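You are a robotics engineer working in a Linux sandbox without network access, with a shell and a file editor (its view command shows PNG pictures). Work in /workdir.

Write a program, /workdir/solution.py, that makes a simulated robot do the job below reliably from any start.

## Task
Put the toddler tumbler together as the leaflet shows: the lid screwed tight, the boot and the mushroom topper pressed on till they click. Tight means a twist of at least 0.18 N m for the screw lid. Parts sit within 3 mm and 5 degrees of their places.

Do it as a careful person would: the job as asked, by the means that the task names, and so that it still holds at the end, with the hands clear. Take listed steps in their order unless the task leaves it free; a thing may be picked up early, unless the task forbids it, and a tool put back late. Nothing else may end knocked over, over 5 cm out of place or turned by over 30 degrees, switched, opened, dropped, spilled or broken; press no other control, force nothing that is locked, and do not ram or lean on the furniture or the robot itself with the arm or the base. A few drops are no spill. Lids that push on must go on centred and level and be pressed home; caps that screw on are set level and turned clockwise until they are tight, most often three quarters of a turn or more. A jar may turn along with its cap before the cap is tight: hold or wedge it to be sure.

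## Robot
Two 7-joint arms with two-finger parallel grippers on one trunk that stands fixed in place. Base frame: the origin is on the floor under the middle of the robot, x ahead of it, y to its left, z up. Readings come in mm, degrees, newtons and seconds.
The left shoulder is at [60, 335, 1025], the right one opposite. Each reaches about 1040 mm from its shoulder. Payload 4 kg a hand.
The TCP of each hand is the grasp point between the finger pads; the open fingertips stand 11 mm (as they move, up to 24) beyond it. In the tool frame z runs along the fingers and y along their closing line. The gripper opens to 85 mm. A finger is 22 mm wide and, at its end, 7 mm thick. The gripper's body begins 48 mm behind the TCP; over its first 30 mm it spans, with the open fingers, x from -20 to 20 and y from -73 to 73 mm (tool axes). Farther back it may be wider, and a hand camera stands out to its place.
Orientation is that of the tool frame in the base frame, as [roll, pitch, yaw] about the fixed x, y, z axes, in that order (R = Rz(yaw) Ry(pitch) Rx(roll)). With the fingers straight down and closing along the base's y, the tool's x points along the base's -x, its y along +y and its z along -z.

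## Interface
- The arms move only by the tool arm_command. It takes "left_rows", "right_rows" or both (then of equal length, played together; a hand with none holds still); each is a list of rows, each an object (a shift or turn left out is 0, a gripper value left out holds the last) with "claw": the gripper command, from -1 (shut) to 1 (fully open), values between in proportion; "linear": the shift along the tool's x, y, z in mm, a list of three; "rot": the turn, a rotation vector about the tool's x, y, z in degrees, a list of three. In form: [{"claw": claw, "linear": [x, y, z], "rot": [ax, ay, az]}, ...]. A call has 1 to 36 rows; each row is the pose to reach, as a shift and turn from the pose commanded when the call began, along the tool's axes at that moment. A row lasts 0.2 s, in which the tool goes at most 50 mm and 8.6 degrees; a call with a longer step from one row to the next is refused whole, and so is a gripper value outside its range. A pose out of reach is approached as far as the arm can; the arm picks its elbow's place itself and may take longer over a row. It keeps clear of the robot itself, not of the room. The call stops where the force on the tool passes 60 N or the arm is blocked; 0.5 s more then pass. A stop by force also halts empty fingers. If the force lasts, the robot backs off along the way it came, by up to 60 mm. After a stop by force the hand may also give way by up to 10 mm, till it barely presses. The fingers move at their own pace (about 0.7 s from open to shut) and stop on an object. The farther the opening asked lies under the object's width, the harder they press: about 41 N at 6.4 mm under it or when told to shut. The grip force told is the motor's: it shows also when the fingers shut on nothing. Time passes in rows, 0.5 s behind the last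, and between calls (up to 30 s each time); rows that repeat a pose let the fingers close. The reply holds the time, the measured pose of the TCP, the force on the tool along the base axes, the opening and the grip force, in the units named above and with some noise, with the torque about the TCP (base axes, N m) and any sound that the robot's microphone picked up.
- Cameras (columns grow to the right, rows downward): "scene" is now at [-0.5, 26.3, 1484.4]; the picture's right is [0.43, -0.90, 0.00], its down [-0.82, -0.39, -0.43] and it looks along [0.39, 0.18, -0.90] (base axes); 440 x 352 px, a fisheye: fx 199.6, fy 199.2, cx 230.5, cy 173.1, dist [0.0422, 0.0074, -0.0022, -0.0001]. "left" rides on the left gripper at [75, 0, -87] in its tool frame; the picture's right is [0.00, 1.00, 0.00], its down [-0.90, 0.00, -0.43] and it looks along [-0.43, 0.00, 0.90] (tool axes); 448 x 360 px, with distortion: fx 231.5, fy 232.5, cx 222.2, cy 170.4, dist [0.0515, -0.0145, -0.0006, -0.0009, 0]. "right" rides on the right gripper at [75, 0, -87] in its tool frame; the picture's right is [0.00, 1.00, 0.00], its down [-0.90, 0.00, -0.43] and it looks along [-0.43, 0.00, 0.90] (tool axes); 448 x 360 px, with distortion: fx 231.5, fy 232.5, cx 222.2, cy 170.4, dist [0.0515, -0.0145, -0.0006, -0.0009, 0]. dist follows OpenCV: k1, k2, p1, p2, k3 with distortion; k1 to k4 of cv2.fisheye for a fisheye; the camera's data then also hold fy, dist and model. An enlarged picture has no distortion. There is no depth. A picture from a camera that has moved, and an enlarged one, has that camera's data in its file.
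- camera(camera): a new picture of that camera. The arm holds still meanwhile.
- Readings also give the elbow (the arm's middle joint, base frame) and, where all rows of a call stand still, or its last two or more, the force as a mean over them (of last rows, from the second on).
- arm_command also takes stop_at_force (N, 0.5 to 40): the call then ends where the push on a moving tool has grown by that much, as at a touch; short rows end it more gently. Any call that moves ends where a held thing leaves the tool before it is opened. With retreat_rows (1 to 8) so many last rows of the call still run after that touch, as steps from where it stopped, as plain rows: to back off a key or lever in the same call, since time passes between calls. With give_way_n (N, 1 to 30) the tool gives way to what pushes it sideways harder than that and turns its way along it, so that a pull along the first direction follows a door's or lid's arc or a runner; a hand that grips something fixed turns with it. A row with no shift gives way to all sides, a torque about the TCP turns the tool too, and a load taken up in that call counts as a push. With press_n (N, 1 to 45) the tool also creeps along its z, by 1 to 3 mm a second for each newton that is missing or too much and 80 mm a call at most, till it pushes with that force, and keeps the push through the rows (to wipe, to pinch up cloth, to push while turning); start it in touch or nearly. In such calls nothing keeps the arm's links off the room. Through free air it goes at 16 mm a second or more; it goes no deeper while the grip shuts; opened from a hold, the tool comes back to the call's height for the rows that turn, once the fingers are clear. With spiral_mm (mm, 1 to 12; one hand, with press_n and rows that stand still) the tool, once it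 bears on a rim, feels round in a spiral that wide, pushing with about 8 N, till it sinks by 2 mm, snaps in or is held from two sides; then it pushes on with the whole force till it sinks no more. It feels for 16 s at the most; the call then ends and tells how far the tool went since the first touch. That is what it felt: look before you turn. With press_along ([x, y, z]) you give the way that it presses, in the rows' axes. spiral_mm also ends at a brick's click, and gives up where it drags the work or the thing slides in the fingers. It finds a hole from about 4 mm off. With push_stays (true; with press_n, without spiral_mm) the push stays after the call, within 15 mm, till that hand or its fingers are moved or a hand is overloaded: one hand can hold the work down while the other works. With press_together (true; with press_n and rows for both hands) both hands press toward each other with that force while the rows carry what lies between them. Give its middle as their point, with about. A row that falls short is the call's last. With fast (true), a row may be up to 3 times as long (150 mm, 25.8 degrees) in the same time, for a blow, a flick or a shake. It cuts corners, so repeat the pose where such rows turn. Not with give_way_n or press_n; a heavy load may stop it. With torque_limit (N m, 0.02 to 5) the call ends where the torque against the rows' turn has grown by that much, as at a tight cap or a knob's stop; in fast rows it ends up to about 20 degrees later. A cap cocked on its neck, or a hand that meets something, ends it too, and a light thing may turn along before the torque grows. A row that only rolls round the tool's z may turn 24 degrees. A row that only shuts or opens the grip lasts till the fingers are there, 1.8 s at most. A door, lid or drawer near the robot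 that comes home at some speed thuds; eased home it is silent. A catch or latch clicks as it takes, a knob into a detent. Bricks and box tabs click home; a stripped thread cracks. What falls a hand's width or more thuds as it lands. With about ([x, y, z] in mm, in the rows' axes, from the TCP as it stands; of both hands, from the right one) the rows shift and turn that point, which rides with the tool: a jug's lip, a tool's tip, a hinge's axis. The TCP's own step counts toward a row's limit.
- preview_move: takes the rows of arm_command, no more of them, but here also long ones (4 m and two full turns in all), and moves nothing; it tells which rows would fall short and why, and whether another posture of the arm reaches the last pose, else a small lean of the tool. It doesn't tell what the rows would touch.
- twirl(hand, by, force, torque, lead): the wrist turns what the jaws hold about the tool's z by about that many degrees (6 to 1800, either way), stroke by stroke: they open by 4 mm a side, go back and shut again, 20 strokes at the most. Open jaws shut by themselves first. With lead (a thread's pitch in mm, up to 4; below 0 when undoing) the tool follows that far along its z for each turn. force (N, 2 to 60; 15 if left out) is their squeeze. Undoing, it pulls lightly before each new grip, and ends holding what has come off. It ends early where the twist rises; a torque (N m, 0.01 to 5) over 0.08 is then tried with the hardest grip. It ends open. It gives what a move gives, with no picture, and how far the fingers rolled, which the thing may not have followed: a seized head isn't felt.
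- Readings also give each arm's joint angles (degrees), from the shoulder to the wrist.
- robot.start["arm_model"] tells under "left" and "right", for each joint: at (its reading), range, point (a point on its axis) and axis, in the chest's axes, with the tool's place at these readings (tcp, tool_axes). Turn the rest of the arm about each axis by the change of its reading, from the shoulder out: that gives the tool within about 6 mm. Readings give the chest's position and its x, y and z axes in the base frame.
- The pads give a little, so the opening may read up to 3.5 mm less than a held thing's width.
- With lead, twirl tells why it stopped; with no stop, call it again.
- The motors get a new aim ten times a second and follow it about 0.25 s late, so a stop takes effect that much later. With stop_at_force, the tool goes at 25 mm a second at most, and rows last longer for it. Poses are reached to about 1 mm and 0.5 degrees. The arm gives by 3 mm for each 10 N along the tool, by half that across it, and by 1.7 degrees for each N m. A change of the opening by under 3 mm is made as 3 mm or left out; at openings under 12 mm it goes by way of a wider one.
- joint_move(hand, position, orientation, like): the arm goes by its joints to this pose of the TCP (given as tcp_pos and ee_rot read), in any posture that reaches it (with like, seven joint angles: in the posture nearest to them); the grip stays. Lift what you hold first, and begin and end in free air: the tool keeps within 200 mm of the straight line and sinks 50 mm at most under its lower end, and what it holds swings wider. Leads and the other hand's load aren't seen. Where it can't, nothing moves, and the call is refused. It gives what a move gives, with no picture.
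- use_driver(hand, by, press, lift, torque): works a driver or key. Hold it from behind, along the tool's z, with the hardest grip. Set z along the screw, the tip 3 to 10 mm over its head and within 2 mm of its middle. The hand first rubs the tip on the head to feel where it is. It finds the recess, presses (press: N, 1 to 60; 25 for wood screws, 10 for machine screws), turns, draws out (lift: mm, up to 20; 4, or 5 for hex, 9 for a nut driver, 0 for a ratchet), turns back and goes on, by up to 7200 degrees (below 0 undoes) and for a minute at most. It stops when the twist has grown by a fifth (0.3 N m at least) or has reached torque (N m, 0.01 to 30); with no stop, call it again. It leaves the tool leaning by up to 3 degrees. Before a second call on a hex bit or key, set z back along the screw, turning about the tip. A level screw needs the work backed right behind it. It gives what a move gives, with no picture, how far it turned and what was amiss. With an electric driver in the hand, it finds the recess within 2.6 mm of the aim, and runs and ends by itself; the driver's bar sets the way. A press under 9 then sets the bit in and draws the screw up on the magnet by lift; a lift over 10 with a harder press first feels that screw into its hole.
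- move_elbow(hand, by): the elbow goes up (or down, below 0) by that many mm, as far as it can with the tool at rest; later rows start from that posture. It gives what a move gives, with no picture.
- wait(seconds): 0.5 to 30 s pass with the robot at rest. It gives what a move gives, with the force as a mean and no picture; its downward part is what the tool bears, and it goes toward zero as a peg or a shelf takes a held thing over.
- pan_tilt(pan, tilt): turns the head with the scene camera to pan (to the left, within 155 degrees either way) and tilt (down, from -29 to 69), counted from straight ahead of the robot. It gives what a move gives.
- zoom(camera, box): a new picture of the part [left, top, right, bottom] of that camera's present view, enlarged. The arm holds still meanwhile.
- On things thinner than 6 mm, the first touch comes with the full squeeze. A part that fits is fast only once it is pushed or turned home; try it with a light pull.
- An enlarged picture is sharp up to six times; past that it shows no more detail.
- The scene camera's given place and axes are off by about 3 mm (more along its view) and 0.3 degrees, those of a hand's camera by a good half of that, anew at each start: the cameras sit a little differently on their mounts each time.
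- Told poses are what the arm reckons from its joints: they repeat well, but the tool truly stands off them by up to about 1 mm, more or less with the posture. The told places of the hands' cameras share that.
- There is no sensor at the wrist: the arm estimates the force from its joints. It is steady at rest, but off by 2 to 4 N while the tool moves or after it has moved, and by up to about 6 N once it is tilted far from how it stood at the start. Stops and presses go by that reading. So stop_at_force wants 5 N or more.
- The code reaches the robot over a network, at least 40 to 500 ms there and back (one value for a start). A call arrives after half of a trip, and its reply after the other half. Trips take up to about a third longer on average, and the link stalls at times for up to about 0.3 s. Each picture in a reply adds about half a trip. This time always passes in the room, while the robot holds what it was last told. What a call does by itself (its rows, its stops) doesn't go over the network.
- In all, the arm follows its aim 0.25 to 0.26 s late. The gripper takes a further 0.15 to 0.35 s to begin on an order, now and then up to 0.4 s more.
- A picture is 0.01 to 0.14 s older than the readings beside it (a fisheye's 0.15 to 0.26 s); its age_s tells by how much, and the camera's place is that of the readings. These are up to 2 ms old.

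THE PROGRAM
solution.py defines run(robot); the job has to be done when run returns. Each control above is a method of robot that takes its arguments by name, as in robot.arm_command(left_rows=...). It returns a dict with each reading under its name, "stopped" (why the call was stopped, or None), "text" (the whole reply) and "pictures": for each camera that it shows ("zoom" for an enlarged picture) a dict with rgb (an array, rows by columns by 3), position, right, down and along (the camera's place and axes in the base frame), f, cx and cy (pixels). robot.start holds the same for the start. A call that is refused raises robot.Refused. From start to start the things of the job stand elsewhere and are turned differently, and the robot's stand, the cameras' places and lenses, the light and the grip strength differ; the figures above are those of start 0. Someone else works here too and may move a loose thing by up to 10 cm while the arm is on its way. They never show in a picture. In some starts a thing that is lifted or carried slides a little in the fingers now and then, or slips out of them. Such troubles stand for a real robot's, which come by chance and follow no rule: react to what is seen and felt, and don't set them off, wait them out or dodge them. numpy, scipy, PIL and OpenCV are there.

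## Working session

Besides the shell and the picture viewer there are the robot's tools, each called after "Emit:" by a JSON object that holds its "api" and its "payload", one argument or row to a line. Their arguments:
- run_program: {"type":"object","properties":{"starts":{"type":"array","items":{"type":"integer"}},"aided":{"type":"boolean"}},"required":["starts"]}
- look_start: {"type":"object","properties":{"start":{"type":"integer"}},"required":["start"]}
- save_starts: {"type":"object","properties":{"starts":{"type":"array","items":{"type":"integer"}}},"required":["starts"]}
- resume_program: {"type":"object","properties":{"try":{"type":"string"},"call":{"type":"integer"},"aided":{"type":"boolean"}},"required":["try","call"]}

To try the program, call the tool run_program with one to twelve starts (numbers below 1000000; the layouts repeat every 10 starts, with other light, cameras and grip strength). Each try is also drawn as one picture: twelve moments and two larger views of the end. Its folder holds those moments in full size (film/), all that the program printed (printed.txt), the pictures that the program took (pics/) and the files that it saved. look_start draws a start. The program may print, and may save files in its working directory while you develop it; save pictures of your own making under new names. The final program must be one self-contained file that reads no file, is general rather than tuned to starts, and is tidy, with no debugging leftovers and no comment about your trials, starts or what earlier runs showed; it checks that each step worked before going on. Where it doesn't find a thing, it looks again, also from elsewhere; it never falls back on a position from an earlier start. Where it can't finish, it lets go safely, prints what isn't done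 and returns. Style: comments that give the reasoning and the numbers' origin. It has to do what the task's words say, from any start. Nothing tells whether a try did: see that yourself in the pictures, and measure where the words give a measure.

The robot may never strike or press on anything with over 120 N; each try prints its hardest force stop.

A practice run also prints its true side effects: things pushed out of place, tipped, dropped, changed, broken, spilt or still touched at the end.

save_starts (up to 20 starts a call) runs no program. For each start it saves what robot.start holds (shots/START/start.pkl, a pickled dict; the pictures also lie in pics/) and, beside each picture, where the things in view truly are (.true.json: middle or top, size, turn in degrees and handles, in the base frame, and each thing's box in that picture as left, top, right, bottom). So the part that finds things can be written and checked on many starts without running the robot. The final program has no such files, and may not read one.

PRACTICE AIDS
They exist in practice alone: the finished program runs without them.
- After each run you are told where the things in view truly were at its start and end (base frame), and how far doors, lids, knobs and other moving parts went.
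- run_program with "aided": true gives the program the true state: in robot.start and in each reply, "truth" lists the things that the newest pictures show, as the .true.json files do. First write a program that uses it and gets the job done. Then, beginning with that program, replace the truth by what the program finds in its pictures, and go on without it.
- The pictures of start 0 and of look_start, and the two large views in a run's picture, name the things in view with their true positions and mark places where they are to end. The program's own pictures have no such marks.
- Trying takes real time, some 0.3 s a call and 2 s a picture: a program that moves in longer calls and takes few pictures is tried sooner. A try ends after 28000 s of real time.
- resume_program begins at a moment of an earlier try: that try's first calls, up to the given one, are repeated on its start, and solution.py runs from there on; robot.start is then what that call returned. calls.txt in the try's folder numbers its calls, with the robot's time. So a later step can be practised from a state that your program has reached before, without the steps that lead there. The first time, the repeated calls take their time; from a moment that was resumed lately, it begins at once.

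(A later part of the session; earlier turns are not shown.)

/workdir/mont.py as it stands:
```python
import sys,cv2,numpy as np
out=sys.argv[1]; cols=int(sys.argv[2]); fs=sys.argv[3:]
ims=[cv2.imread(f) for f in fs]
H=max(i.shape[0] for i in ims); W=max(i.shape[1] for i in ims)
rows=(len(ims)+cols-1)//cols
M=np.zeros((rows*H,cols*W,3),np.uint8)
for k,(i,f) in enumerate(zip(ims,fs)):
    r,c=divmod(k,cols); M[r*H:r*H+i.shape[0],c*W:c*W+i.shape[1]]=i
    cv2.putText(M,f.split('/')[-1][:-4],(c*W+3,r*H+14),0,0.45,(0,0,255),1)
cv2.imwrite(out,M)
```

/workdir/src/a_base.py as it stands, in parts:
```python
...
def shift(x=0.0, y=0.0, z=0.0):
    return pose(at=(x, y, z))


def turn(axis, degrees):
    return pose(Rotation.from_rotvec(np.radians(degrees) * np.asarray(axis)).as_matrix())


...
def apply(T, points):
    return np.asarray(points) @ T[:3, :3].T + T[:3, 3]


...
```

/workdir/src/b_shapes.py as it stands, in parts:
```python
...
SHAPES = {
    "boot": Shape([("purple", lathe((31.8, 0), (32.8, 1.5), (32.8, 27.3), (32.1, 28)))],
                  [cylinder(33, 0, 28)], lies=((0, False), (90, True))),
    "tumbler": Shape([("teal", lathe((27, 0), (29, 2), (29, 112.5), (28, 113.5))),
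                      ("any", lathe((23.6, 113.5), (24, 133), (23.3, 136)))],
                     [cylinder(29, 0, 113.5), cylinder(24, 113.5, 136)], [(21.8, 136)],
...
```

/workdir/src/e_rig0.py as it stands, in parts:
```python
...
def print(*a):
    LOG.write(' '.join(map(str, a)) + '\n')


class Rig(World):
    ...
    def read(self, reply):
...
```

Emit:
{"api": "run_program", "payload": {
  "starts": [0],
  "aided": true
}}

```text
start 0: the program ran to its end; ended at 59 s after 34 calls; force stops 0; side effects: none; picture: runs/014_start0/film.png
truly, at the start (base frame, mm): silicone boot middle [676.0, 23.0, 754.0], turned 41.0 degrees; handle ring middle [707.0, 514.0, 757.0], turned -19.0 degrees; drinking straw middle [634.0, -86.0, 840.0], turned -112.0 degrees; toddler tumbler middle [669.0, 337.0, 769.0], turned 132.0 degrees; screw lid middle [658.0, 125.0, 757.0], turned -112.0 degrees; mushroom topper middle [763.0, 92.0, 753.0], turned -12.0 degrees; straw holder middle [634.0, -86.0, 763.0], turned -112.0 degrees; wooden stand middle [636.0, 433.0, 784.0], turned -61.0 degrees
truly, at the end (base frame, mm): silicone boot middle [676.0, 23.0, 754.0], turned 41.0 degrees; handle ring middle [707.0, 514.0, 757.0], turned -19.0 degrees; drinking straw middle [634.0, -86.0, 840.0], turned -112.0 degrees; toddler tumbler middle [669.0, 337.0, 769.0], turned 132.0 degrees; screw lid middle [658.0, 125.0, 757.0], turned -112.0 degrees; mushroom topper middle [763.0, 92.0, 753.0], turned -12.0 degrees; straw holder middle [634.0, -86.0, 763.0], turned -112.0 degrees; wooden stand middle [636.0, 433.0, 784.0], turned -61.0 degrees
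```

```bash
cd /workdir && ls runs/014_start0; cat runs/014_start0/log.txt; python3 mont.py /tmp/m1.png 4 runs/014_start0/pics/*zoom.png
```

```text
calls.txt
data.pkl
film
film.png
log.txt
pics
printed.txt
solution.py
   leg left 3.0 [-0. -0.  0.  0. -0. -0.  1.] [-0.4  0.1 -0.3] None
   leg left 5.9 [ 0.  1. -1.  0.  1.  1. -2.] [-0.2  0.1 -0.6] None
   leg right 8.9 [-0. -1.  1.  0. -0. -1.  1.] [-0.3 -0.2 -0.4] None
   leg right 11.9 [ 1.  1. -1.  0.  1.  1. -2.] [-0.2 -0.3 -0.1] None
[]
{'boot': array([676.,  23., 740.]), 'ring': array([697., 484., 770.]), 'straw': array([634., -86., 746.]), 'tumbler': array([715., 286., 769.]), 'lid': array([658., 125., 740.]), 'topper': array([763.,  92., 740.]), 'holder': array([634., -86., 740.]), 'stand': array([636., 433., 740.])}
   leg left 17.8 [-0. -0.  0.  0. -0. -0.  0.] [0.5 0.3 0. ] None
   leg left 19.6 [ 0. -0.  0. -0. -0.  0.  0.] [-0.  -0.3  0.6] None
   leg left 22.3 [ 0. -1.  1.  0. -1. -1.  0.] [-0.1  0.3  0.1] None
   leg left 24.7 [ 1.  1. -1. -0.  1.  1. -1.] [-0.5 -0.3  0.7] None
   leg right 28.6 [ 0. -0.  1. -0. -1.  0.  1.] [ 0.2 -0.2 -0.2] None
   leg right 32.0 [ 0. -0.  1.  0. -1. -0. -0.] [-0.2  0.  -0.7] None
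   leg right 33.0 [-0. -0.  0.  1. -1. -1. -0.] [-0.2  0.3  0.1] None
   leg right 34.3 [-0. -0. -1.  1.  1. -1. -0.] [-0.4  0.3 -0.7] None
   leg right 37.6 [ 0. -1.  2. -0. -1. -0.  1.] [-0.1 -0.3  0.1] None
   leg right 40.9 [ 1.  2. -1.  0.  1.  1. -2.] [-0.1  0.   0.1] None
   leg left 43.8 [-0.  0. -0.  0.  0.  0. -0.] [ 0.1 -0.3  0.2] None
   leg left 46.7 [ 0.  0.  0. -0. -0.  0.  0.] [ 0.2  0.3 -0.1] None
   leg left 48.9 [-0.  0. -1.  0.  1.  0. -1.] [ 0.4 -0.3  0.3] None
   leg left 51.8 [-2. -0. -2. -0.  0.  0.  0.] [0.1 0.7 0.5] None
   leg left 54.6 [ 0. -1. -1.  0.  1.  0. -1.] [-0.1 -0.2 -0.2] None
   leg right 58.6 [ 0. -0.  1. -0. -1. -0.  1.] [-0.5  0.3  0.1] None
real 49.643229961395264
```

View /tmp/m1.png

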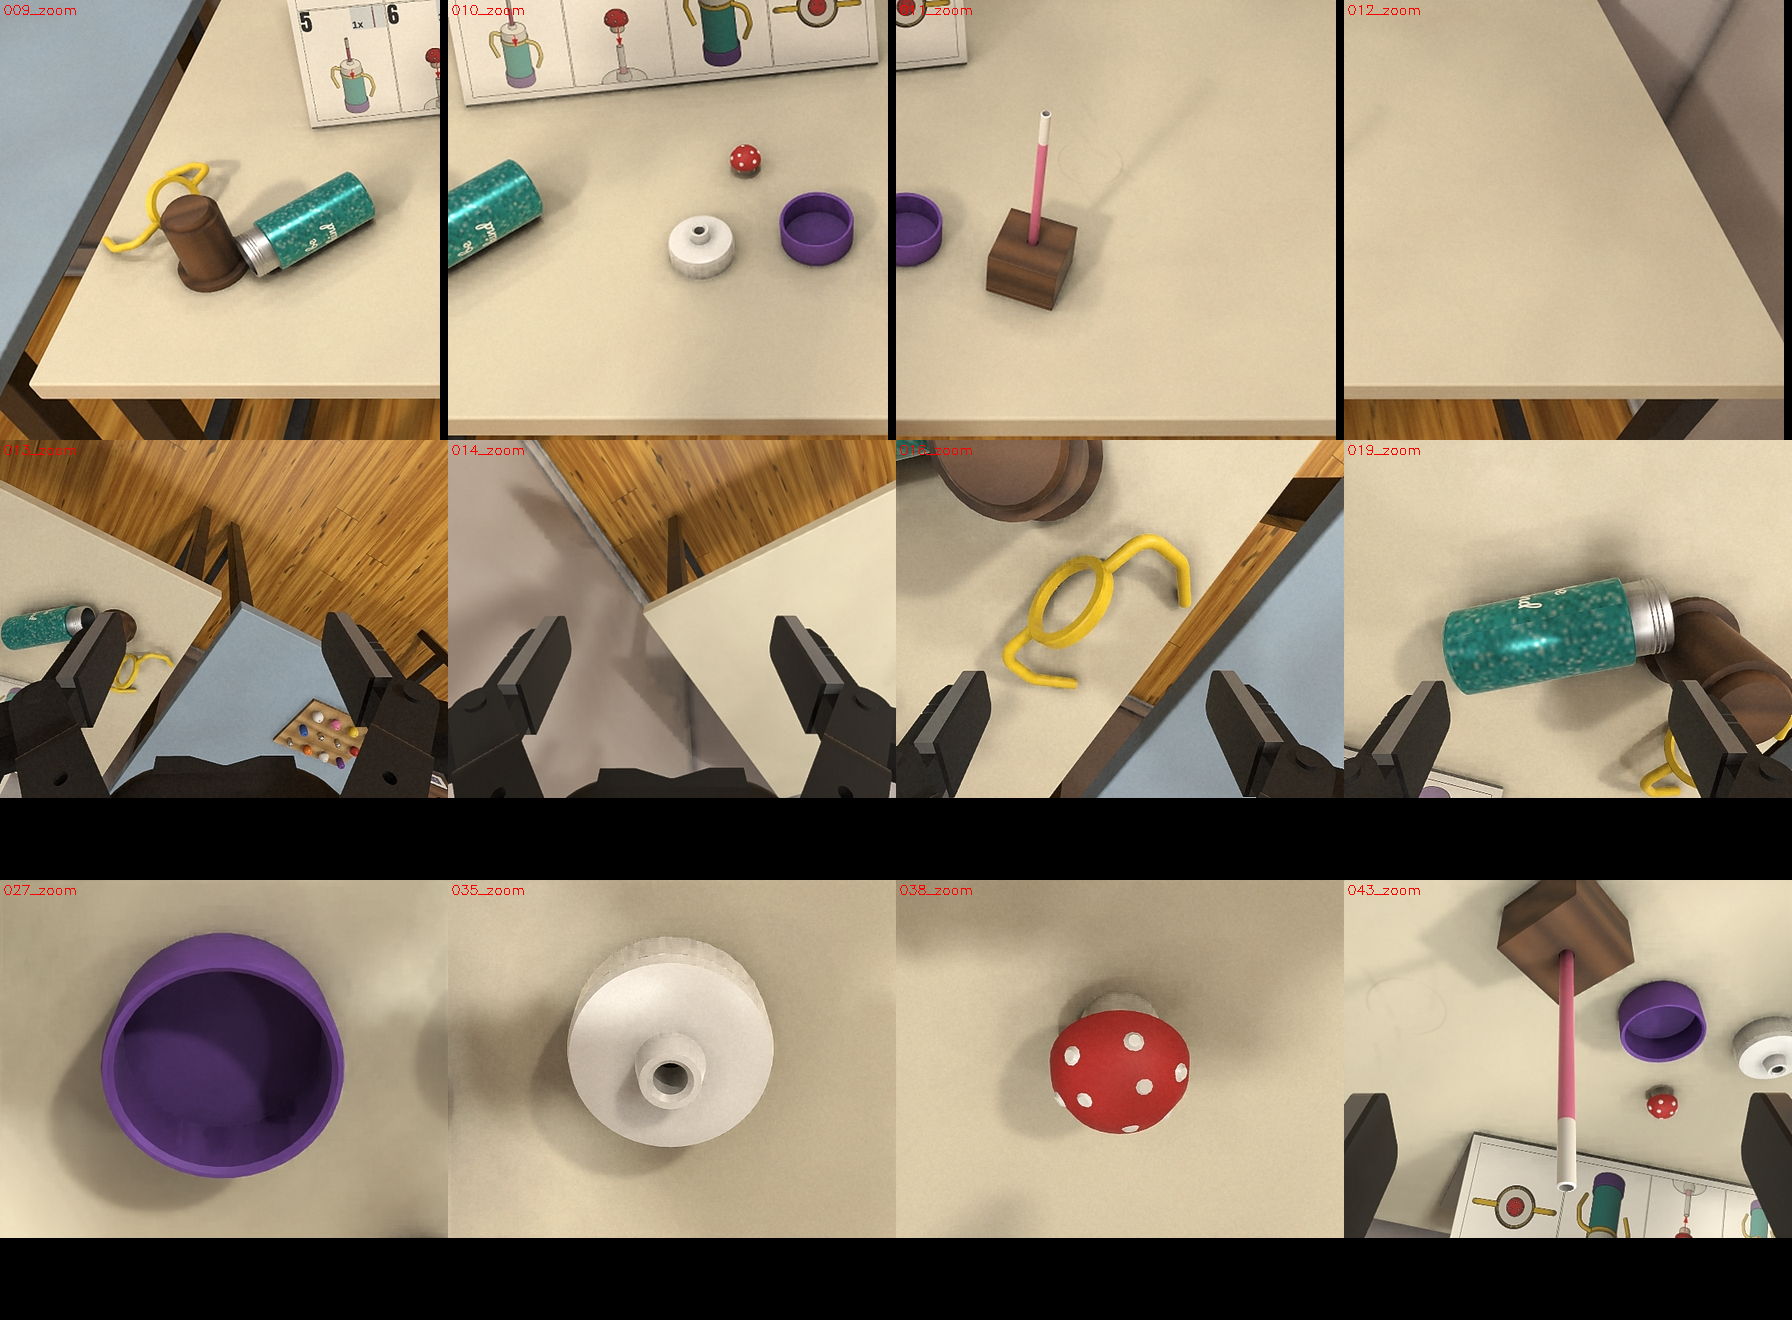

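Emit:
{"api": "run_program", "payload": {
  "starts": [1,2,3,4,5,6,7,8,9,14,18,13],
  "aided": true
}}

```text
start 1: the program ran to its end; ended at 43 s after 28 calls; force stops 0; side effects: none; picture: runs/015_start1/film.png
truly, at the start (base frame, mm): silicone boot middle [569.0, 174.0, 754.0], turned 10.0 degrees; handle ring middle [627.0, 337.0, 757.0], turned -22.0 degrees; drinking straw middle [810.0, -143.0, 840.0], turned -56.0 degrees; toddler tumbler middle [730.0, 199.0, 769.0], turned -136.0 degrees; screw lid middle [677.0, 58.0, 757.0], turned -58.0 degrees; mushroom topper middle [577.0, 36.0, 753.0], turned -118.0 degrees; wooden stand middle [690.0, 420.0, 784.0], turned -90.0 degrees
truly, at the end (base frame, mm): silicone boot middle [569.0, 174.0, 754.0], turned 10.0 degrees; handle ring middle [627.0, 337.0, 757.0], turned -22.0 degrees; drinking straw middle [810.0, -143.0, 840.0], turned -56.0 degrees; toddler tumbler middle [730.0, 199.0, 769.0], turned -136.0 degrees; screw lid middle [677.0, 58.0, 757.0], turned -58.0 degrees; mushroom topper middle [577.0, 36.0, 753.0], turned -118.0 degrees; straw holder middle [810.0, -143.0, 763.0], turned -56.0 degrees; leaflet middle [1016.0, 72.0, 873.0], turned -88.0 degrees

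start 2: the program ran to its end; ended at 50 s after 29 calls; force stops 0; side effects: none; picture: runs/015_start2/film.png
truly, at the start (base frame, mm): silicone boot middle [565.0, 39.0, 754.0], turned 55.0 degrees; handle ring middle [781.0, 54.0, 757.0], turned 80.0 degrees; drinking straw middle [631.0, -103.0, 840.0], turned -113.0 degrees; toddler tumbler middle [692.0, 209.0, 769.0], turned 174.0 degrees; screw lid middle [714.0, -191.0, 757.0], turned -82.0 degrees; mushroom topper middle [716.0, -107.0, 753.0], turned 72.0 degrees; straw holder middle [631.0, -103.0, 763.0], turned -113.0 degrees; wooden stand middle [690.0, 370.0, 784.0], turned -90.0 degrees
truly, at the end (base frame, mm): silicone boot middle [565.0, 39.0, 754.0], turned 55.0 degrees; handle ring middle [781.0, 54.0, 757.0], turned 80.0 degrees; drinking straw middle [631.0, -103.0, 840.0], turned -113.0 degrees; toddler tumbler middle [692.0, 209.0, 769.0], turned 174.0 degrees; screw lid middle [714.0, -191.0, 757.0], turned -82.0 degrees; mushroom topper middle [716.0, -107.0, 753.0], turned 72.0 degrees; straw holder middle [631.0, -103.0, 763.0], turned -113.0 degrees

start 3: the program ran to its end; ended at 60 s after 33 calls; force stops 0; side effects: none; picture: runs/015_start3/film.png
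truly, at the start (base frame, mm): silicone boot middle [572.0, 46.0, 754.0], turned -37.0 degrees; handle ring middle [764.0, 201.0, 757.0], turned 91.0 degrees; drinking straw middle [602.0, -64.0, 840.0], turned -53.0 degrees; toddler tumbler middle [680.0, 225.0, 769.0], turned -87.0 degrees; screw lid middle [806.0, 25.0, 757.0], turned -90.0 degrees; mushroom topper middle [695.0, 58.0, 753.0], turned 120.0 degrees; straw holder middle [601.0, -64.0, 763.0], turned -53.0 degrees
truly, at the end (base frame, mm): silicone boot middle [572.0, 46.0, 754.0], turned -37.0 degrees; handle ring middle [764.0, 201.0, 757.0], turned 91.0 degrees; drinking straw middle [602.0, -64.0, 840.0], turned -53.0 degrees; toddler tumbler middle [680.0, 225.0, 769.0], turned -87.0 degrees; screw lid middle [806.0, 25.0, 757.0], turned -90.0 degrees; mushroom topper middle [695.0, 58.0, 753.0], turned 120.0 degrees; straw holder middle [601.0, -64.0, 763.0], turned -53.0 degrees

start 4: the program ran to its end; ended at 42 s after 29 calls; force stops 0; side effects: none; picture: runs/015_start4/film.png
truly, at the start (base frame, mm): silicone boot middle [643.0, 6.0, 754.0], turned 7.0 degrees; handle ring middle [597.0, 313.0, 757.0], turned 111.0 degrees; drinking straw middle [715.0, -118.0, 840.0], turned -60.0 degrees; toddler tumbler middle [612.0, 161.0, 769.0], turned -64.0 degrees; screw lid middle [617.0, -146.0, 757.0], turned -109.0 degrees; mushroom topper middle [754.0, 27.0, 753.0], turned 85.0 degrees; wooden stand middle [586.0, 308.0, 784.0], turned -117.0 degrees; straw holder middle [715.0, -118.0, 763.0], turned -60.0 degrees
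truly, at the end (base frame, mm): silicone boot middle [643.0, 6.0, 754.0], turned 7.0 degrees; handle ring middle [597.0, 313.0, 757.0], turned 111.0 degrees; drinking straw middle [715.0, -118.0, 840.0], turned -60.0 degrees; toddler tumbler middle [612.0, 161.0, 769.0], turned -64.0 degrees; screw lid middle [617.0, -146.0, 757.0], turned -109.0 degrees; mushroom topper middle [754.0, 27.0, 753.0], turned 85.0 degrees; straw holder middle [715.0, -118.0, 763.0], turned -60.0 degrees; leaflet middle [942.0, 74.0, 873.0], turned -85.0 degrees; wooden stand middle [586.0, 308.0, 784.0], turned -117.0 degrees

start 5: the program ran to its end; ended at 56 s after 34 calls; force stops 0; side effects: none; picture: runs/015_start5/film.png
truly, at the start (base frame, mm): silicone boot middle [593.0, -51.0, 754.0], turned -89.0 degrees; handle ring middle [555.0, 283.0, 757.0], turned -146.0 degrees; drinking straw middle [700.0, -189.0, 840.0], turned -83.0 degrees; toddler tumbler middle [709.0, 286.0, 769.0], turned 76.0 degrees; screw lid middle [646.0, 60.0, 757.0], turned 110.0 degrees; mushroom topper middle [750.0, 53.0, 753.0], turned 45.0 degrees; straw holder middle [700.0, -189.0, 763.0], turned -83.0 degrees
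truly, at the end (base frame, mm): silicone boot middle [593.0, -51.0, 754.0], turned -89.0 degrees; handle ring middle [555.0, 283.0, 757.0], turned -146.0 degrees; drinking straw middle [700.0, -189.0, 840.0], turned -83.0 degrees; toddler tumbler middle [709.0, 286.0, 769.0], turned 76.0 degrees; screw lid middle [646.0, 60.0, 757.0], turned 110.0 degrees; mushroom topper middle [750.0, 53.0, 753.0], turned 45.0 degrees; straw holder middle [700.0, -189.0, 763.0], turned -83.0 degrees

start 6: the program ran to its end; ended at 61 s after 33 calls; force stops 0; side effects: none; picture: runs/015_start6/film.png
truly, at the start (base frame, mm): silicone boot middle [600.0, 43.0, 754.0], turned 97.0 degrees; handle ring middle [647.0, 340.0, 757.0], turned -169.0 degrees; drinking straw middle [626.0, -154.0, 840.0], turned -89.0 degrees; toddler tumbler middle [688.0, -57.0, 769.0], turned 4.0 degrees; screw lid middle [838.0, 174.0, 757.0], turned 3.0 degrees; mushroom topper middle [680.0, 222.0, 753.0], turned -131.0 degrees; straw holder middle [626.0, -154.0, 763.0], turned -89.0 degrees; wooden stand middle [597.0, 434.0, 784.0], turned -113.0 degrees
truly, at the end (base frame, mm): silicone boot middle [600.0, 43.0, 754.0], turned 97.0 degrees; handle ring middle [647.0, 340.0, 757.0], turned -169.0 degrees; drinking straw middle [626.0, -154.0, 840.0], turned -89.0 degrees; toddler tumbler middle [688.0, -57.0, 769.0], turned 4.0 degrees; screw lid middle [838.0, 174.0, 757.0], turned 3.0 degrees; mushroom topper middle [680.0, 222.0, 753.0], turned -131.0 degrees; straw holder middle [626.0, -154.0, 763.0], turned -89.0 degrees; wooden stand middle [597.0, 434.0, 784.0], turned -113.0 degrees

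start 7: the program ran to its end; ended at 55 s after 33 calls; force stops 0; side effects: none; picture: runs/015_start7/film.png
truly, at the start (base frame, mm): silicone boot middle [606.0, 10.0, 754.0], turned 113.0 degrees; handle ring middle [590.0, 311.0, 757.0], turned -146.0 degrees; drinking straw middle [734.0, -103.0, 840.0], turned -94.0 degrees; toddler tumbler middle [727.0, 29.0, 769.0], turned -121.0 degrees; screw lid middle [562.0, 109.0, 757.0], turned 93.0 degrees; mushroom topper middle [690.0, 158.0, 753.0], turned -47.0 degrees; wooden stand middle [690.0, 420.0, 784.0], turned -90.0 degrees; straw holder middle [734.0, -103.0, 763.0], turned -94.0 degrees
truly, at the end (base frame, mm): silicone boot middle [606.0, 10.0, 754.0], turned 113.0 degrees; handle ring middle [590.0, 311.0, 757.0], turned -146.0 degrees; drinking straw middle [734.0, -103.0, 840.0], turned -94.0 degrees; toddler tumbler middle [727.0, 29.0, 769.0], turned -121.0 degrees; screw lid middle [562.0, 109.0, 757.0], turned 93.0 degrees; mushroom topper middle [690.0, 158.0, 753.0], turned -47.0 degrees; straw holder middle [734.0, -103.0, 763.0], turned -94.0 degrees; leaflet middle [911.0, 113.0, 873.0], turned -92.0 degrees

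start 8: the program ran to its end; ended at 56 s after 29 calls; force stops 0; side effects: none; picture: runs/015_start8/film.png
truly, at the start (base frame, mm): silicone boot middle [623.0, 10.0, 754.0], turned 119.0 degrees; handle ring middle [555.0, 270.0, 757.0], turned -155.0 degrees; drinking straw middle [714.0, -169.0, 840.0], turned -94.0 degrees; toddler tumbler middle [745.0, 294.0, 769.0], turned 15.0 degrees; screw lid middle [709.0, 119.0, 757.0], turned 141.0 degrees; mushroom topper middle [816.0, 201.0, 753.0], turned 23.0 degrees; straw holder middle [714.0, -169.0, 763.0], turned -94.0 degrees
truly, at the end (base frame, mm): silicone boot middle [623.0, 10.0, 754.0], turned 119.0 degrees; handle ring middle [555.0, 270.0, 757.0], turned -155.0 degrees; drinking straw middle [714.0, -169.0, 840.0], turned -94.0 degrees; toddler tumbler middle [745.0, 294.0, 769.0], turned 15.0 degrees; screw lid middle [709.0, 119.0, 757.0], turned 141.0 degrees; mushroom topper middle [816.0, 201.0, 753.0], turned 23.0 degrees; straw holder middle [714.0, -169.0, 763.0], turned -94.0 degrees

start 9: the program ran to its end; ended at 57 s after 34 calls; force stops 0; side effects: none; picture: runs/015_start9/film.png
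truly, at the start (base frame, mm): silicone boot middle [624.0, 2.0, 754.0], turned 113.0 degrees; handle ring middle [609.0, 245.0, 757.0], turned 128.0 degrees; drinking straw middle [724.0, -126.0, 840.0], turned -117.0 degrees; toddler tumbler middle [764.0, 0.0, 769.0], turned -42.0 degrees; screw lid middle [580.0, -160.0, 757.0], turned -13.0 degrees; mushroom topper middle [632.0, 125.0, 753.0], turned 124.0 degrees; straw holder middle [724.0, -125.0, 763.0], turned -117.0 degrees
truly, at the end (base frame, mm): silicone boot middle [624.0, 2.0, 754.0], turned 113.0 degrees; handle ring middle [609.0, 245.0, 757.0], turned 128.0 degrees; drinking straw middle [724.0, -126.0, 840.0], turned -117.0 degrees; toddler tumbler middle [764.0, 0.0, 769.0], turned -42.0 degrees; screw lid middle [580.0, -160.0, 757.0], turned -13.0 degrees; mushroom topper middle [632.0, 125.0, 753.0], turned 124.0 degrees; straw holder middle [724.0, -125.0, 763.0], turned -117.0 degrees

start 14: the program ran to its end; ended at 43 s after 29 calls; force stops 0; side effects: none; picture: runs/015_start14/film.png
truly, at the start (base frame, mm): silicone boot middle [643.0, 6.0, 754.0], turned 7.0 degrees; handle ring middle [597.0, 313.0, 757.0], turned 111.0 degrees; drinking straw middle [715.0, -118.0, 840.0], turned -60.0 degrees; toddler tumbler middle [612.0, 161.0, 769.0], turned -64.0 degrees; screw lid middle [617.0, -146.0, 757.0], turned -109.0 degrees; mushroom topper middle [754.0, 27.0, 753.0], turned 85.0 degrees; straw holder middle [715.0, -118.0, 763.0], turned -60.0 degrees; wooden stand middle [586.0, 308.0, 784.0], turned -117.0 degrees
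truly, at the end (base frame, mm): silicone boot middle [643.0, 6.0, 754.0], turned 7.0 degrees; handle ring middle [597.0, 313.0, 757.0], turned 111.0 degrees; drinking straw middle [715.0, -118.0, 840.0], turned -60.0 degrees; toddler tumbler middle [612.0, 161.0, 769.0], turned -64.0 degrees; screw lid middle [617.0, -146.0, 757.0], turned -109.0 degrees; mushroom topper middle [754.0, 27.0, 753.0], turned 85.0 degrees; straw holder middle [715.0, -118.0, 763.0], turned -60.0 degrees; leaflet middle [942.0, 74.0, 873.0], turned -85.0 degrees; wooden stand middle [586.0, 308.0, 784.0], turned -117.0 degrees

start 18: the program ran to its end; ended at 46 s after 29 calls; force stops 0; side effects: none; picture: runs/015_start18/film.png
truly, at the start (base frame, mm): silicone boot middle [623.0, 10.0, 754.0], turned 119.0 degrees; handle ring middle [555.0, 270.0, 757.0], turned -155.0 degrees; drinking straw middle [714.0, -169.0, 840.0], turned -94.0 degrees; toddler tumbler middle [745.0, 294.0, 769.0], turned 15.0 degrees; screw lid middle [709.0, 119.0, 757.0], turned 141.0 degrees; mushroom topper middle [816.0, 201.0, 753.0], turned 23.0 degrees; straw holder middle [714.0, -169.0, 763.0], turned -94.0 degrees
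truly, at the end (base frame, mm): silicone boot middle [623.0, 10.0, 754.0], turned 119.0 degrees; handle ring middle [555.0, 270.0, 757.0], turned -155.0 degrees; drinking straw middle [714.0, -169.0, 840.0], turned -94.0 degrees; toddler tumbler middle [745.0, 294.0, 769.0], turned 15.0 degrees; screw lid middle [709.0, 119.0, 757.0], turned 141.0 degrees; mushroom topper middle [816.0, 201.0, 753.0], turned 23.0 degrees; straw holder middle [714.0, -169.0, 763.0], turned -94.0 degrees

start 13: the program ran to its end; ended at 58 s after 34 calls; force stops 0; side effects: none; picture: runs/015_start13/film.png
truly, at the start (base frame, mm): silicone boot middle [573.0, 46.0, 754.0], turned -37.0 degrees; handle ring middle [764.0, 200.0, 757.0], turned 91.0 degrees; drinking straw middle [602.0, -64.0, 840.0], turned -53.0 degrees; toddler tumbler middle [680.0, 225.0, 769.0], turned -87.0 degrees; screw lid middle [806.0, 25.0, 757.0], turned -90.0 degrees; mushroom topper middle [695.0, 58.0, 753.0], turned 120.0 degrees; straw holder middle [601.0, -64.0, 763.0], turned -53.0 degrees; wooden stand middle [690.0, 420.0, 784.0], turned -90.0 degrees
truly, at the end (base frame, mm): silicone boot middle [573.0, 46.0, 754.0], turned -37.0 degrees; handle ring middle [764.0, 200.0, 757.0], turned 91.0 degrees; drinking straw middle [602.0, -64.0, 840.0], turned -53.0 degrees; toddler tumbler middle [680.0, 225.0, 769.0], turned -87.0 degrees; screw lid middle [806.0, 25.0, 757.0], turned -90.0 degrees; mushroom topper middle [695.0, 58.0, 753.0], turned 120.0 degrees; straw holder middle [601.0, -64.0, 763.0], turned -53.0 degrees
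```

```bash
cd /workdir && mkdir -p data && for d in runs/014_start* runs/015_start*; do cp $d/data.pkl data/${d##*start}.pkl; done; cp src/e_rig0.py dev_collect.py; rm src/e_rig0.py; cat > /tmp/t1.py <<'EOF'
import pickle,glob,numpy as np,cv2
ims=[];ch=[]
for s in [0,1,2,3,4,5,6,7,8,9,13,14,18]:
    d=pickle.load(open(f'/workdir/data/{s}.pkl','rb'))
    T=d['tiles']; f=700
    lo=np.min([[-t['cx']/t['f'],-t['cy']/t['f']] for t in T],0); hi=np.max([[(440-t['cx'])/t['f'],(440-t['cy'])/t['f']] for t in T],0)
    size=((hi-lo)*f).astype(int); M=np.zeros((size[1],size[0],3),np.uint8)
    for t in T:
        k=f/t['f']; A=np.array([[k,0,-lo[0]*f-k*t['cx']],[0,k,-lo[1]*f-k*t['cy']]])
        cv2.warpAffine(t['rgb'],A,tuple(size),dst=M,borderMode=cv2.BORDER_TRANSPARENT)
    print(s,[round(t['f']) for t in T],size, T[0]['position'])
    M=M[:420,:900]
    ims.append(M[:,:,::-1])
    x=cv2.GaussianBlur(M.astype(np.float32),(0,0),1)+4
    c=np.log(x[...,2]/x[...,0]); 
    ch.append(np.clip((c-np.median(c))*600+100,0,255).astype(np.uint8))
def mont(ims,cols):
    H,W=ims[0].shape[:2]
    ims=[i for i in ims]+[np.zeros_like(ims[0])]*(-len(ims)%cols)
    return np.vstack([np.hstack([np.pad(i,((0,420-i.shape[0]),(0,900-i.shape[1]))+((0,0),)*(i.ndim-2)) for i in ims[k:k+cols]]) for k in range(0,len(ims),cols)])
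cv2.imwrite('/tmp/m1.png',cv2.resize(mont(ims[:12],3),None,fx=.7,fy=.7,interpolation=cv2.INTER_AREA))
cv2.imwrite('/tmp/m2.png',cv2.resize(mont(ch[:12],3),None,fx=.7,fy=.7,interpolation=cv2.INTER_AREA))
EOF
python3 /tmp/t1.py
```

```text
0 [918, 1116, 1117, 921] [953 335] [2.2800e+01 1.0000e-01 1.5046e+03]
1 [918, 1116, 1117, 921] [953 335] [  22.8    0.  1504.7]
2 [917, 1100, 1102, 921] [954 337] [ 2.2900e+01 -1.0000e-01  1.5048e+03]
3 [918, 1116, 1117, 921] [953 335] [  22.8    0.  1504.5]
4 [918, 1116, 1117, 921] [953 335] [ 2.2800e+01 -1.0000e-01  1.5046e+03]
5 [917, 1100, 1102, 921] [954 336] [  22.9   -0.  1504.7]
6 [917, 1100, 1117, 921] [954 336] [2.2900e+01 1.0000e-01 1.5047e+03]
7 [918, 1116, 1117, 921] [953 335] [ 2.2800e+01 -1.0000e-01  1.5046e+03]
8 [917, 1100, 1102, 921] [954 336] [2.2800e+01 1.0000e-01 1.5047e+03]
9 [917, 1116, 1117, 921] [954 337] [ 2.2800e+01 -1.0000e-01  1.5047e+03]
13 [917, 1100, 1102, 921] [954 336] [  22.9    0.  1504.8]
14 [917, 1116, 1117, 921] [954 336] [  22.8    0.  1504.7]
18 [917, 1100, 1102, 921] [954 336] [  22.8    0.  1504.7]
```

View /tmp/m1.png

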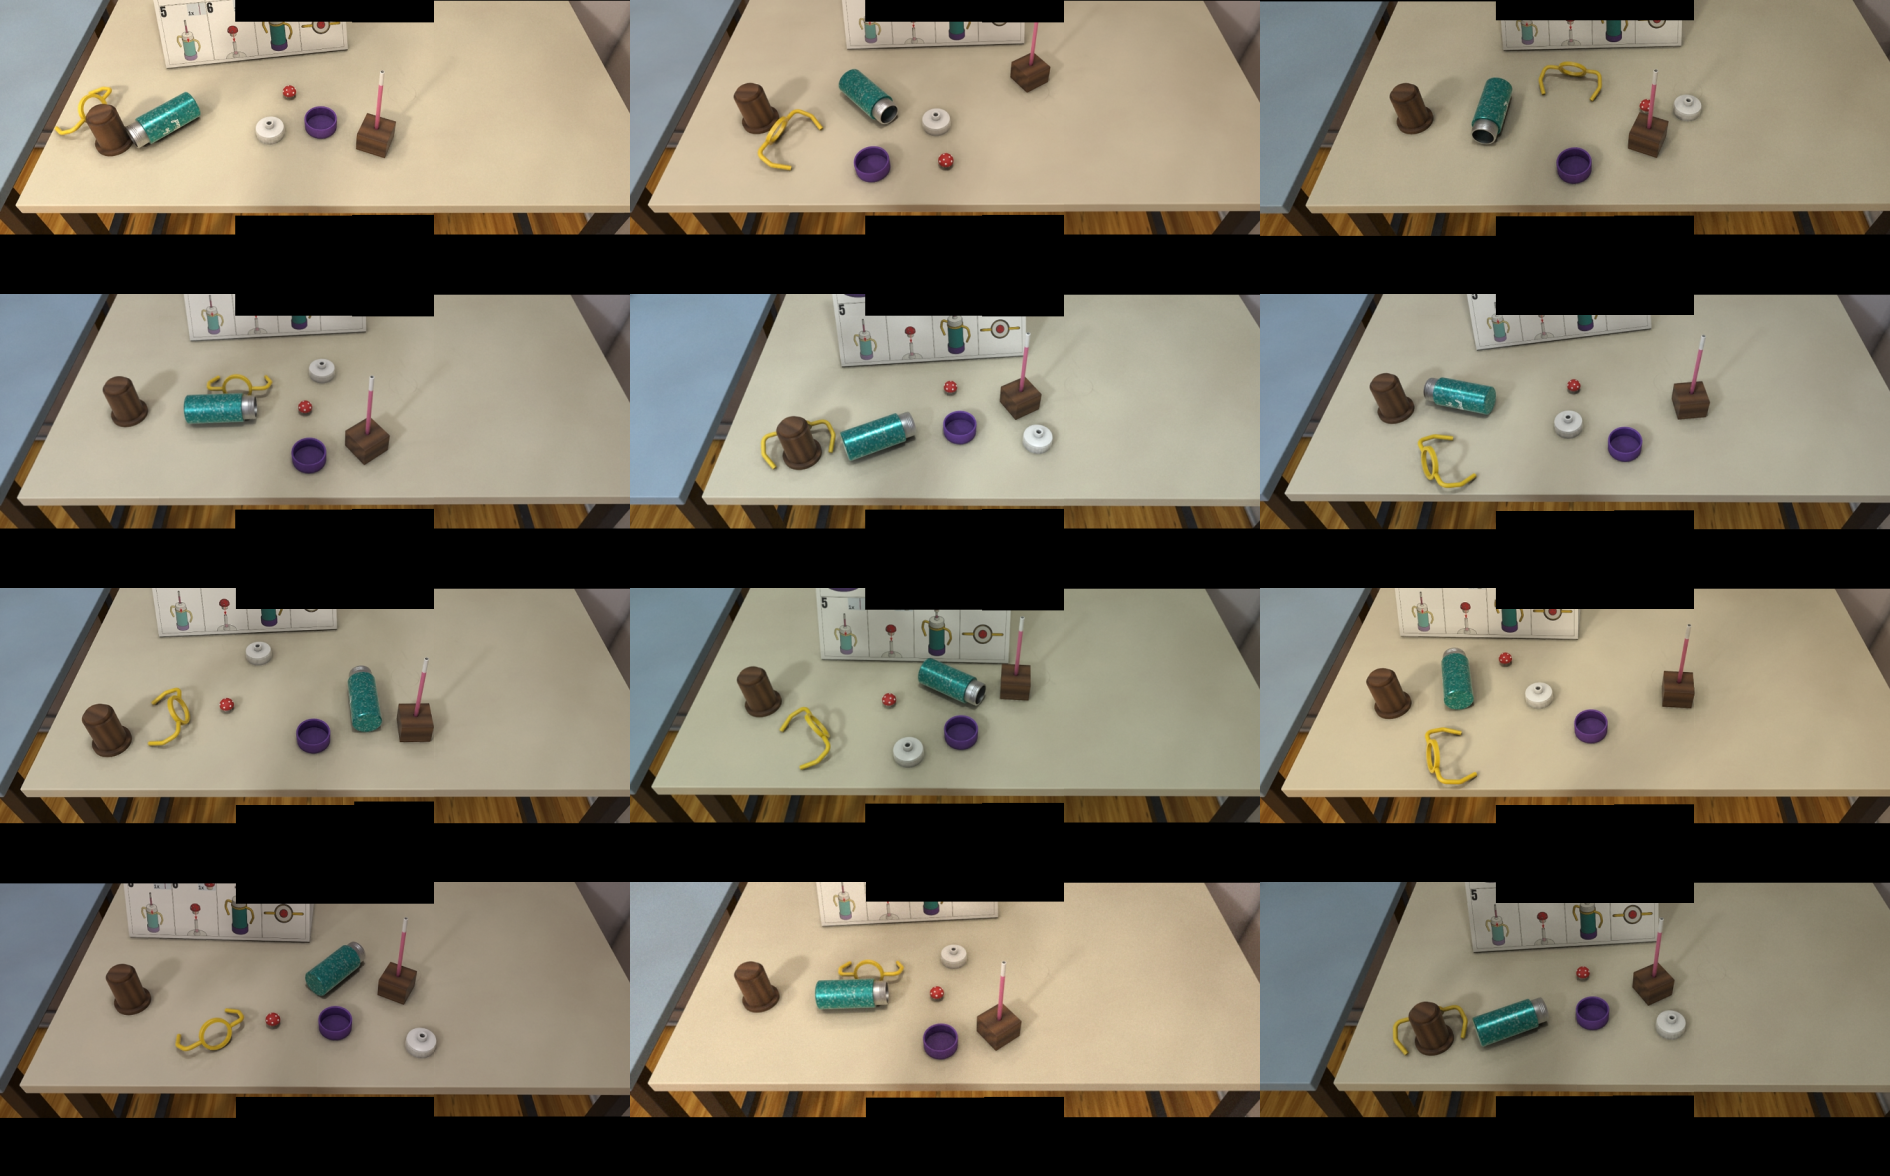

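View /tmp/m2.png

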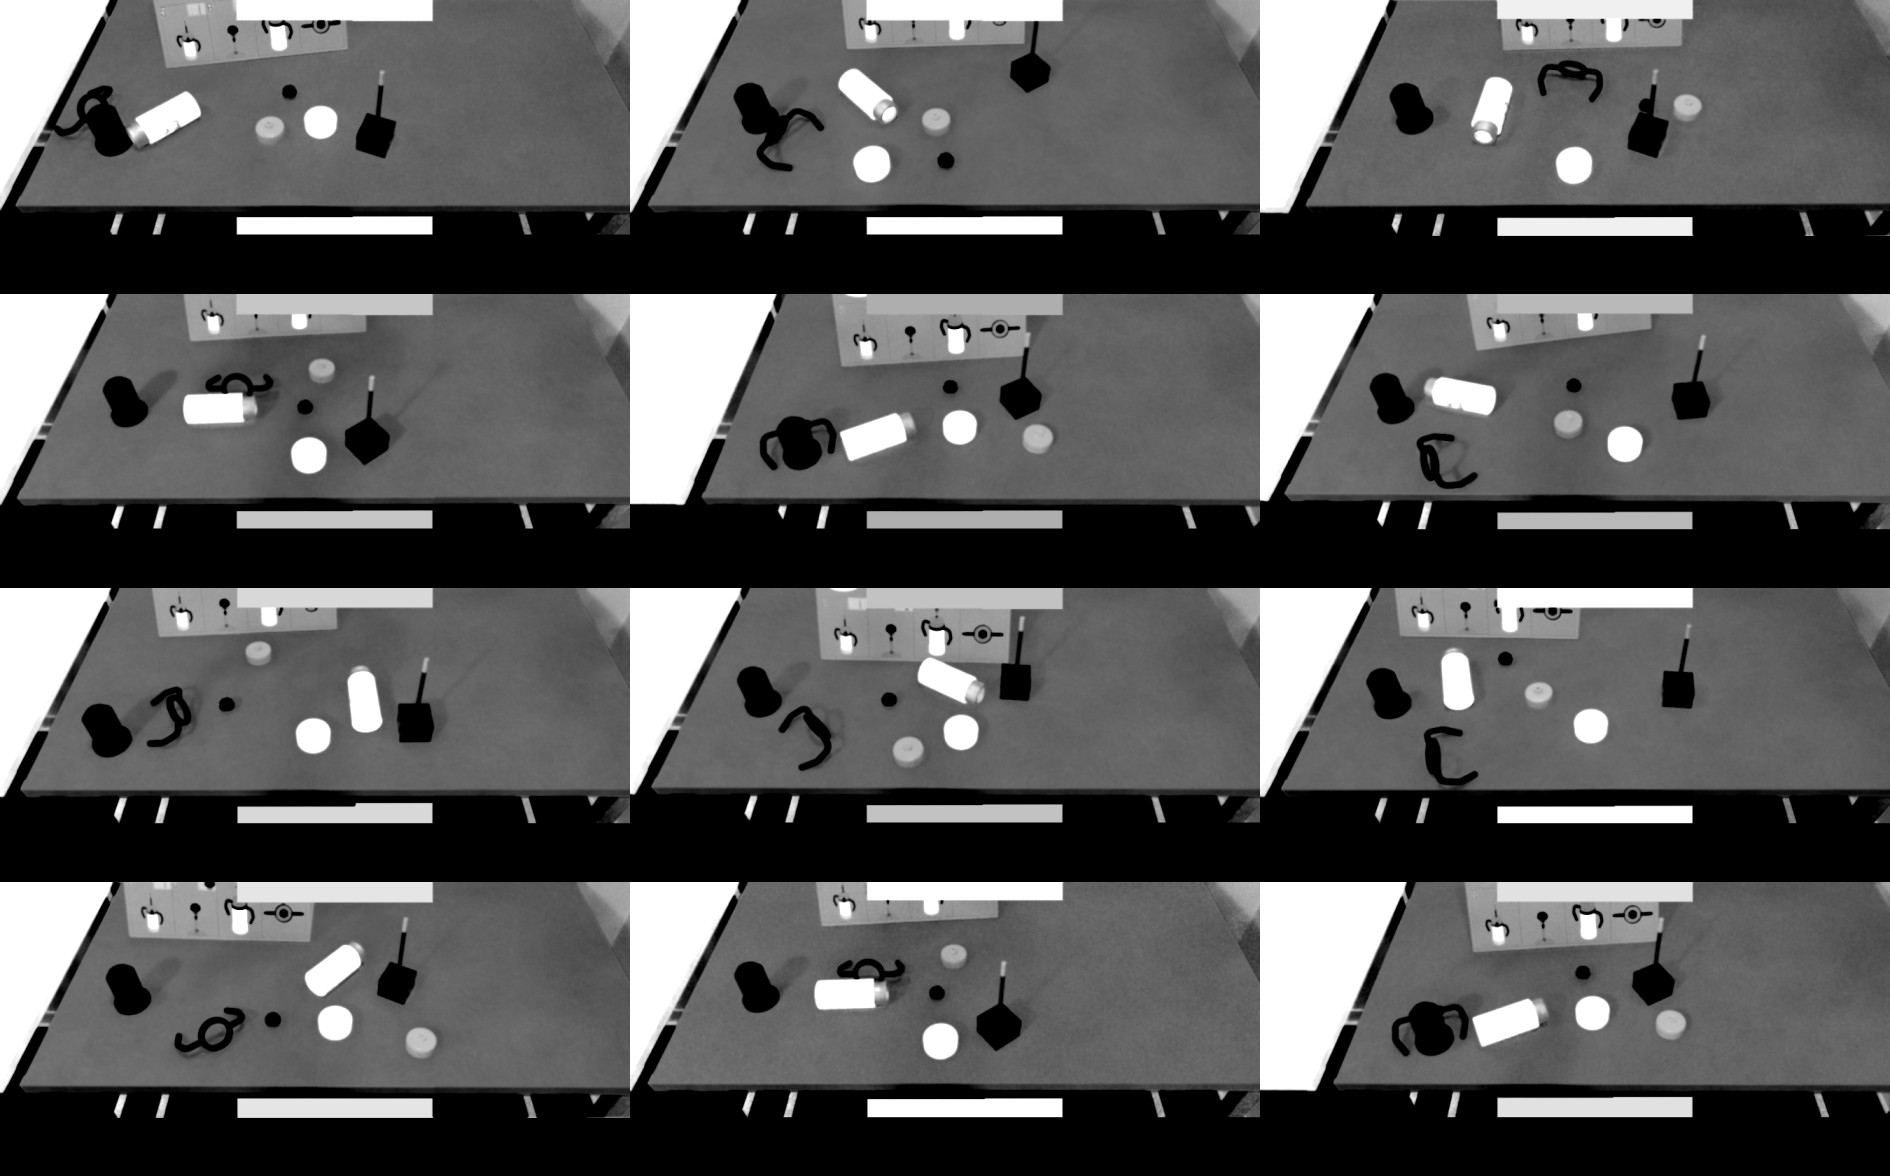

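```bash
cd /workdir && cat > devlib.py <<'EOF'
import pickle,glob,numpy as np,cv2,types,sys
def load(files=('a_base','b_shapes','c_vision','d_plan')):
    S=types.ModuleType('S'); import os
    for f in files:
        p=f'/workdir/src/{f}.py'
        if os.path.exists(p): exec(compile(open(p).read(),p,'exec'),S.__dict__)
    return S
NAMES = {"silicone boot": "boot", "toddler tumbler": "tumbler", "handle ring": "ring", "screw lid": "lid",
         "drinking straw": "straw", "mushroom topper": "topper", "straw holder": "holder", "wooden stand": "stand", "leaflet": "leaflet"}
def true_pose(S,t):
    n = NAMES[t["name"]]; c = np.array(t["centre"], float)
    if n == "ring": return S.shift(*c) @ S.turn(S.Z, t["yaw"]) @ S.turn(S.X, t["tilt"]) @ S.shift(z=34)
    if n == "tumbler" and t["tilt"] > 45: return S.shift(*c) @ S.turn(S.Z, t["yaw"]) @ S.turn(S.Y, 90) @ S.shift(z=-68)
    if n == "leaflet": return S.shift(c[0], c[1], 740) @ S.turn(S.Z, t["yaw"] + 90) @ S.shift(x=-96)
    return S.shift(c[0], c[1], c[2] - t["size"][2] / 2) @ S.turn(S.Z, t["yaw"])
STARTS=[0,1,2,3,4,5,6,7,8,9,13,14,18]
def data(s): return pickle.load(open(f'/workdir/data/{s}.pkl','rb'))
def truth(S,d): return {NAMES[n]:true_pose(S,t) for n,t in d['truth'].items() if n in NAMES}
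def mont(ims,cols,path):
    H=max(i.shape[0] for i in ims); W=max(i.shape[1] for i in ims)
    M=np.zeros((H*((len(ims)+cols-1)//cols),W*cols,3),np.uint8)
    for k,i in enumerate(ims):
        r,c=divmod(k,cols); M[r*H:r*H+i.shape[0],c*W:c*W+i.shape[1]]=i if i.ndim==3 else i[...,None]
    cv2.imwrite(path,M[:,:,::-1])
np.set_printoptions(precision=2,suppress=True,linewidth=170)
EOF
cat > /tmp/t2.py <<'EOF'
from devlib import *
S=load()
acc={}
for s in STARTS:
    d=data(s); T=truth(S,d)
    for kind,pics in (('scene',d['tiles']),('hand',[c[2] for c in d['close']])):
      for p in pics:
        x=np.log(cv2.GaussianBlur(p['rgb'].astype(np.float32),(0,0),1)+4)
        c=np.stack([x[...,0]-x[...,1],x[...,2]-x[...,1]],-1)
        near=np.linalg.norm(c-(0.07,-0.17),axis=-1)<0.25
        tab=np.median(c[near],0); acc.setdefault((kind,'cast'),[]).append(tab[None])
        c=c-tab
        R=np.column_stack([p[k] for k in('right','down','along')])
        for n,P in T.items():
            sh=S.SHAPES[n]; m=np.zeros(c.shape[:2],np.uint8)
            for col,pts in sh.pieces:
                if col!=sh.colour: continue
                q=(S.apply(P,pts)-p['position'])@R
                if q[:,2].min()<20: continue
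                uv=q[:,:2]/q[:,2:]*p['f']+(p['cx'],p['cy'])
                cv2.fillConvexPoly(m,cv2.convexHull(uv.astype(np.int32)),1)
            m=cv2.erode(m,np.ones((5,5)))>0
            if m.sum()>20: acc.setdefault((kind,n),[]).append(c[m][::7])
import matplotlib; 
EOF
sed -i '/matplotlib/d' /tmp/t2.py; cat >> /tmp/t2.py <<'EOF'
ims=[]
for kind in('scene','hand'):
    im=np.zeros((900,900,3),np.float32)
    cols=dict(boot=(.7,.3,1),tumbler=(0,1,1),ring=(1,1,0),lid=(1,1,1),straw=(1,.5,.7),topper=(1,0,0),holder=(.8,.5,.2),stand=(.6,.4,.1),leaflet=(.5,.5,.5))
    for (k,n),v in acc.items():
        if k!=kind: continue
        v=np.vstack(v)
        if n=='cast': print(kind,n,v.min(0),v.max(0)); continue
        print(kind,n,np.percentile(v,[10,25,50,75,90],axis=0).T.ravel())
        h=np.histogram2d(v[:,1],v[:,0],900,[[-2.5,2],[-2.5,2]])[0]; h=cv2.GaussianBlur(h,(0,0),2); h=(h/h.max())**.4
        im+=h[...,None]*np.array(cols[n])
    im=np.clip(im*255,0,255).astype(np.uint8); im[::100,:]=60; im[:,::100]=60; im[500]=120; im[:,500]=120
    ims.append(im)
mont(ims,2,'/tmp/m1.png')
EOF
PYTHONPATH=. python3 /tmp/t2.py
```

```text
Traceback (most recent call last):
  File "/tmp/t2.py", line 1, in <module>
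    from devlib import *
  File "/workdir/devlib.py", line 1, in <module>
    import pickle,glob,numpy as np,cv2,types,sys
ModuleNotFoundError: No module named 'cv2'
```

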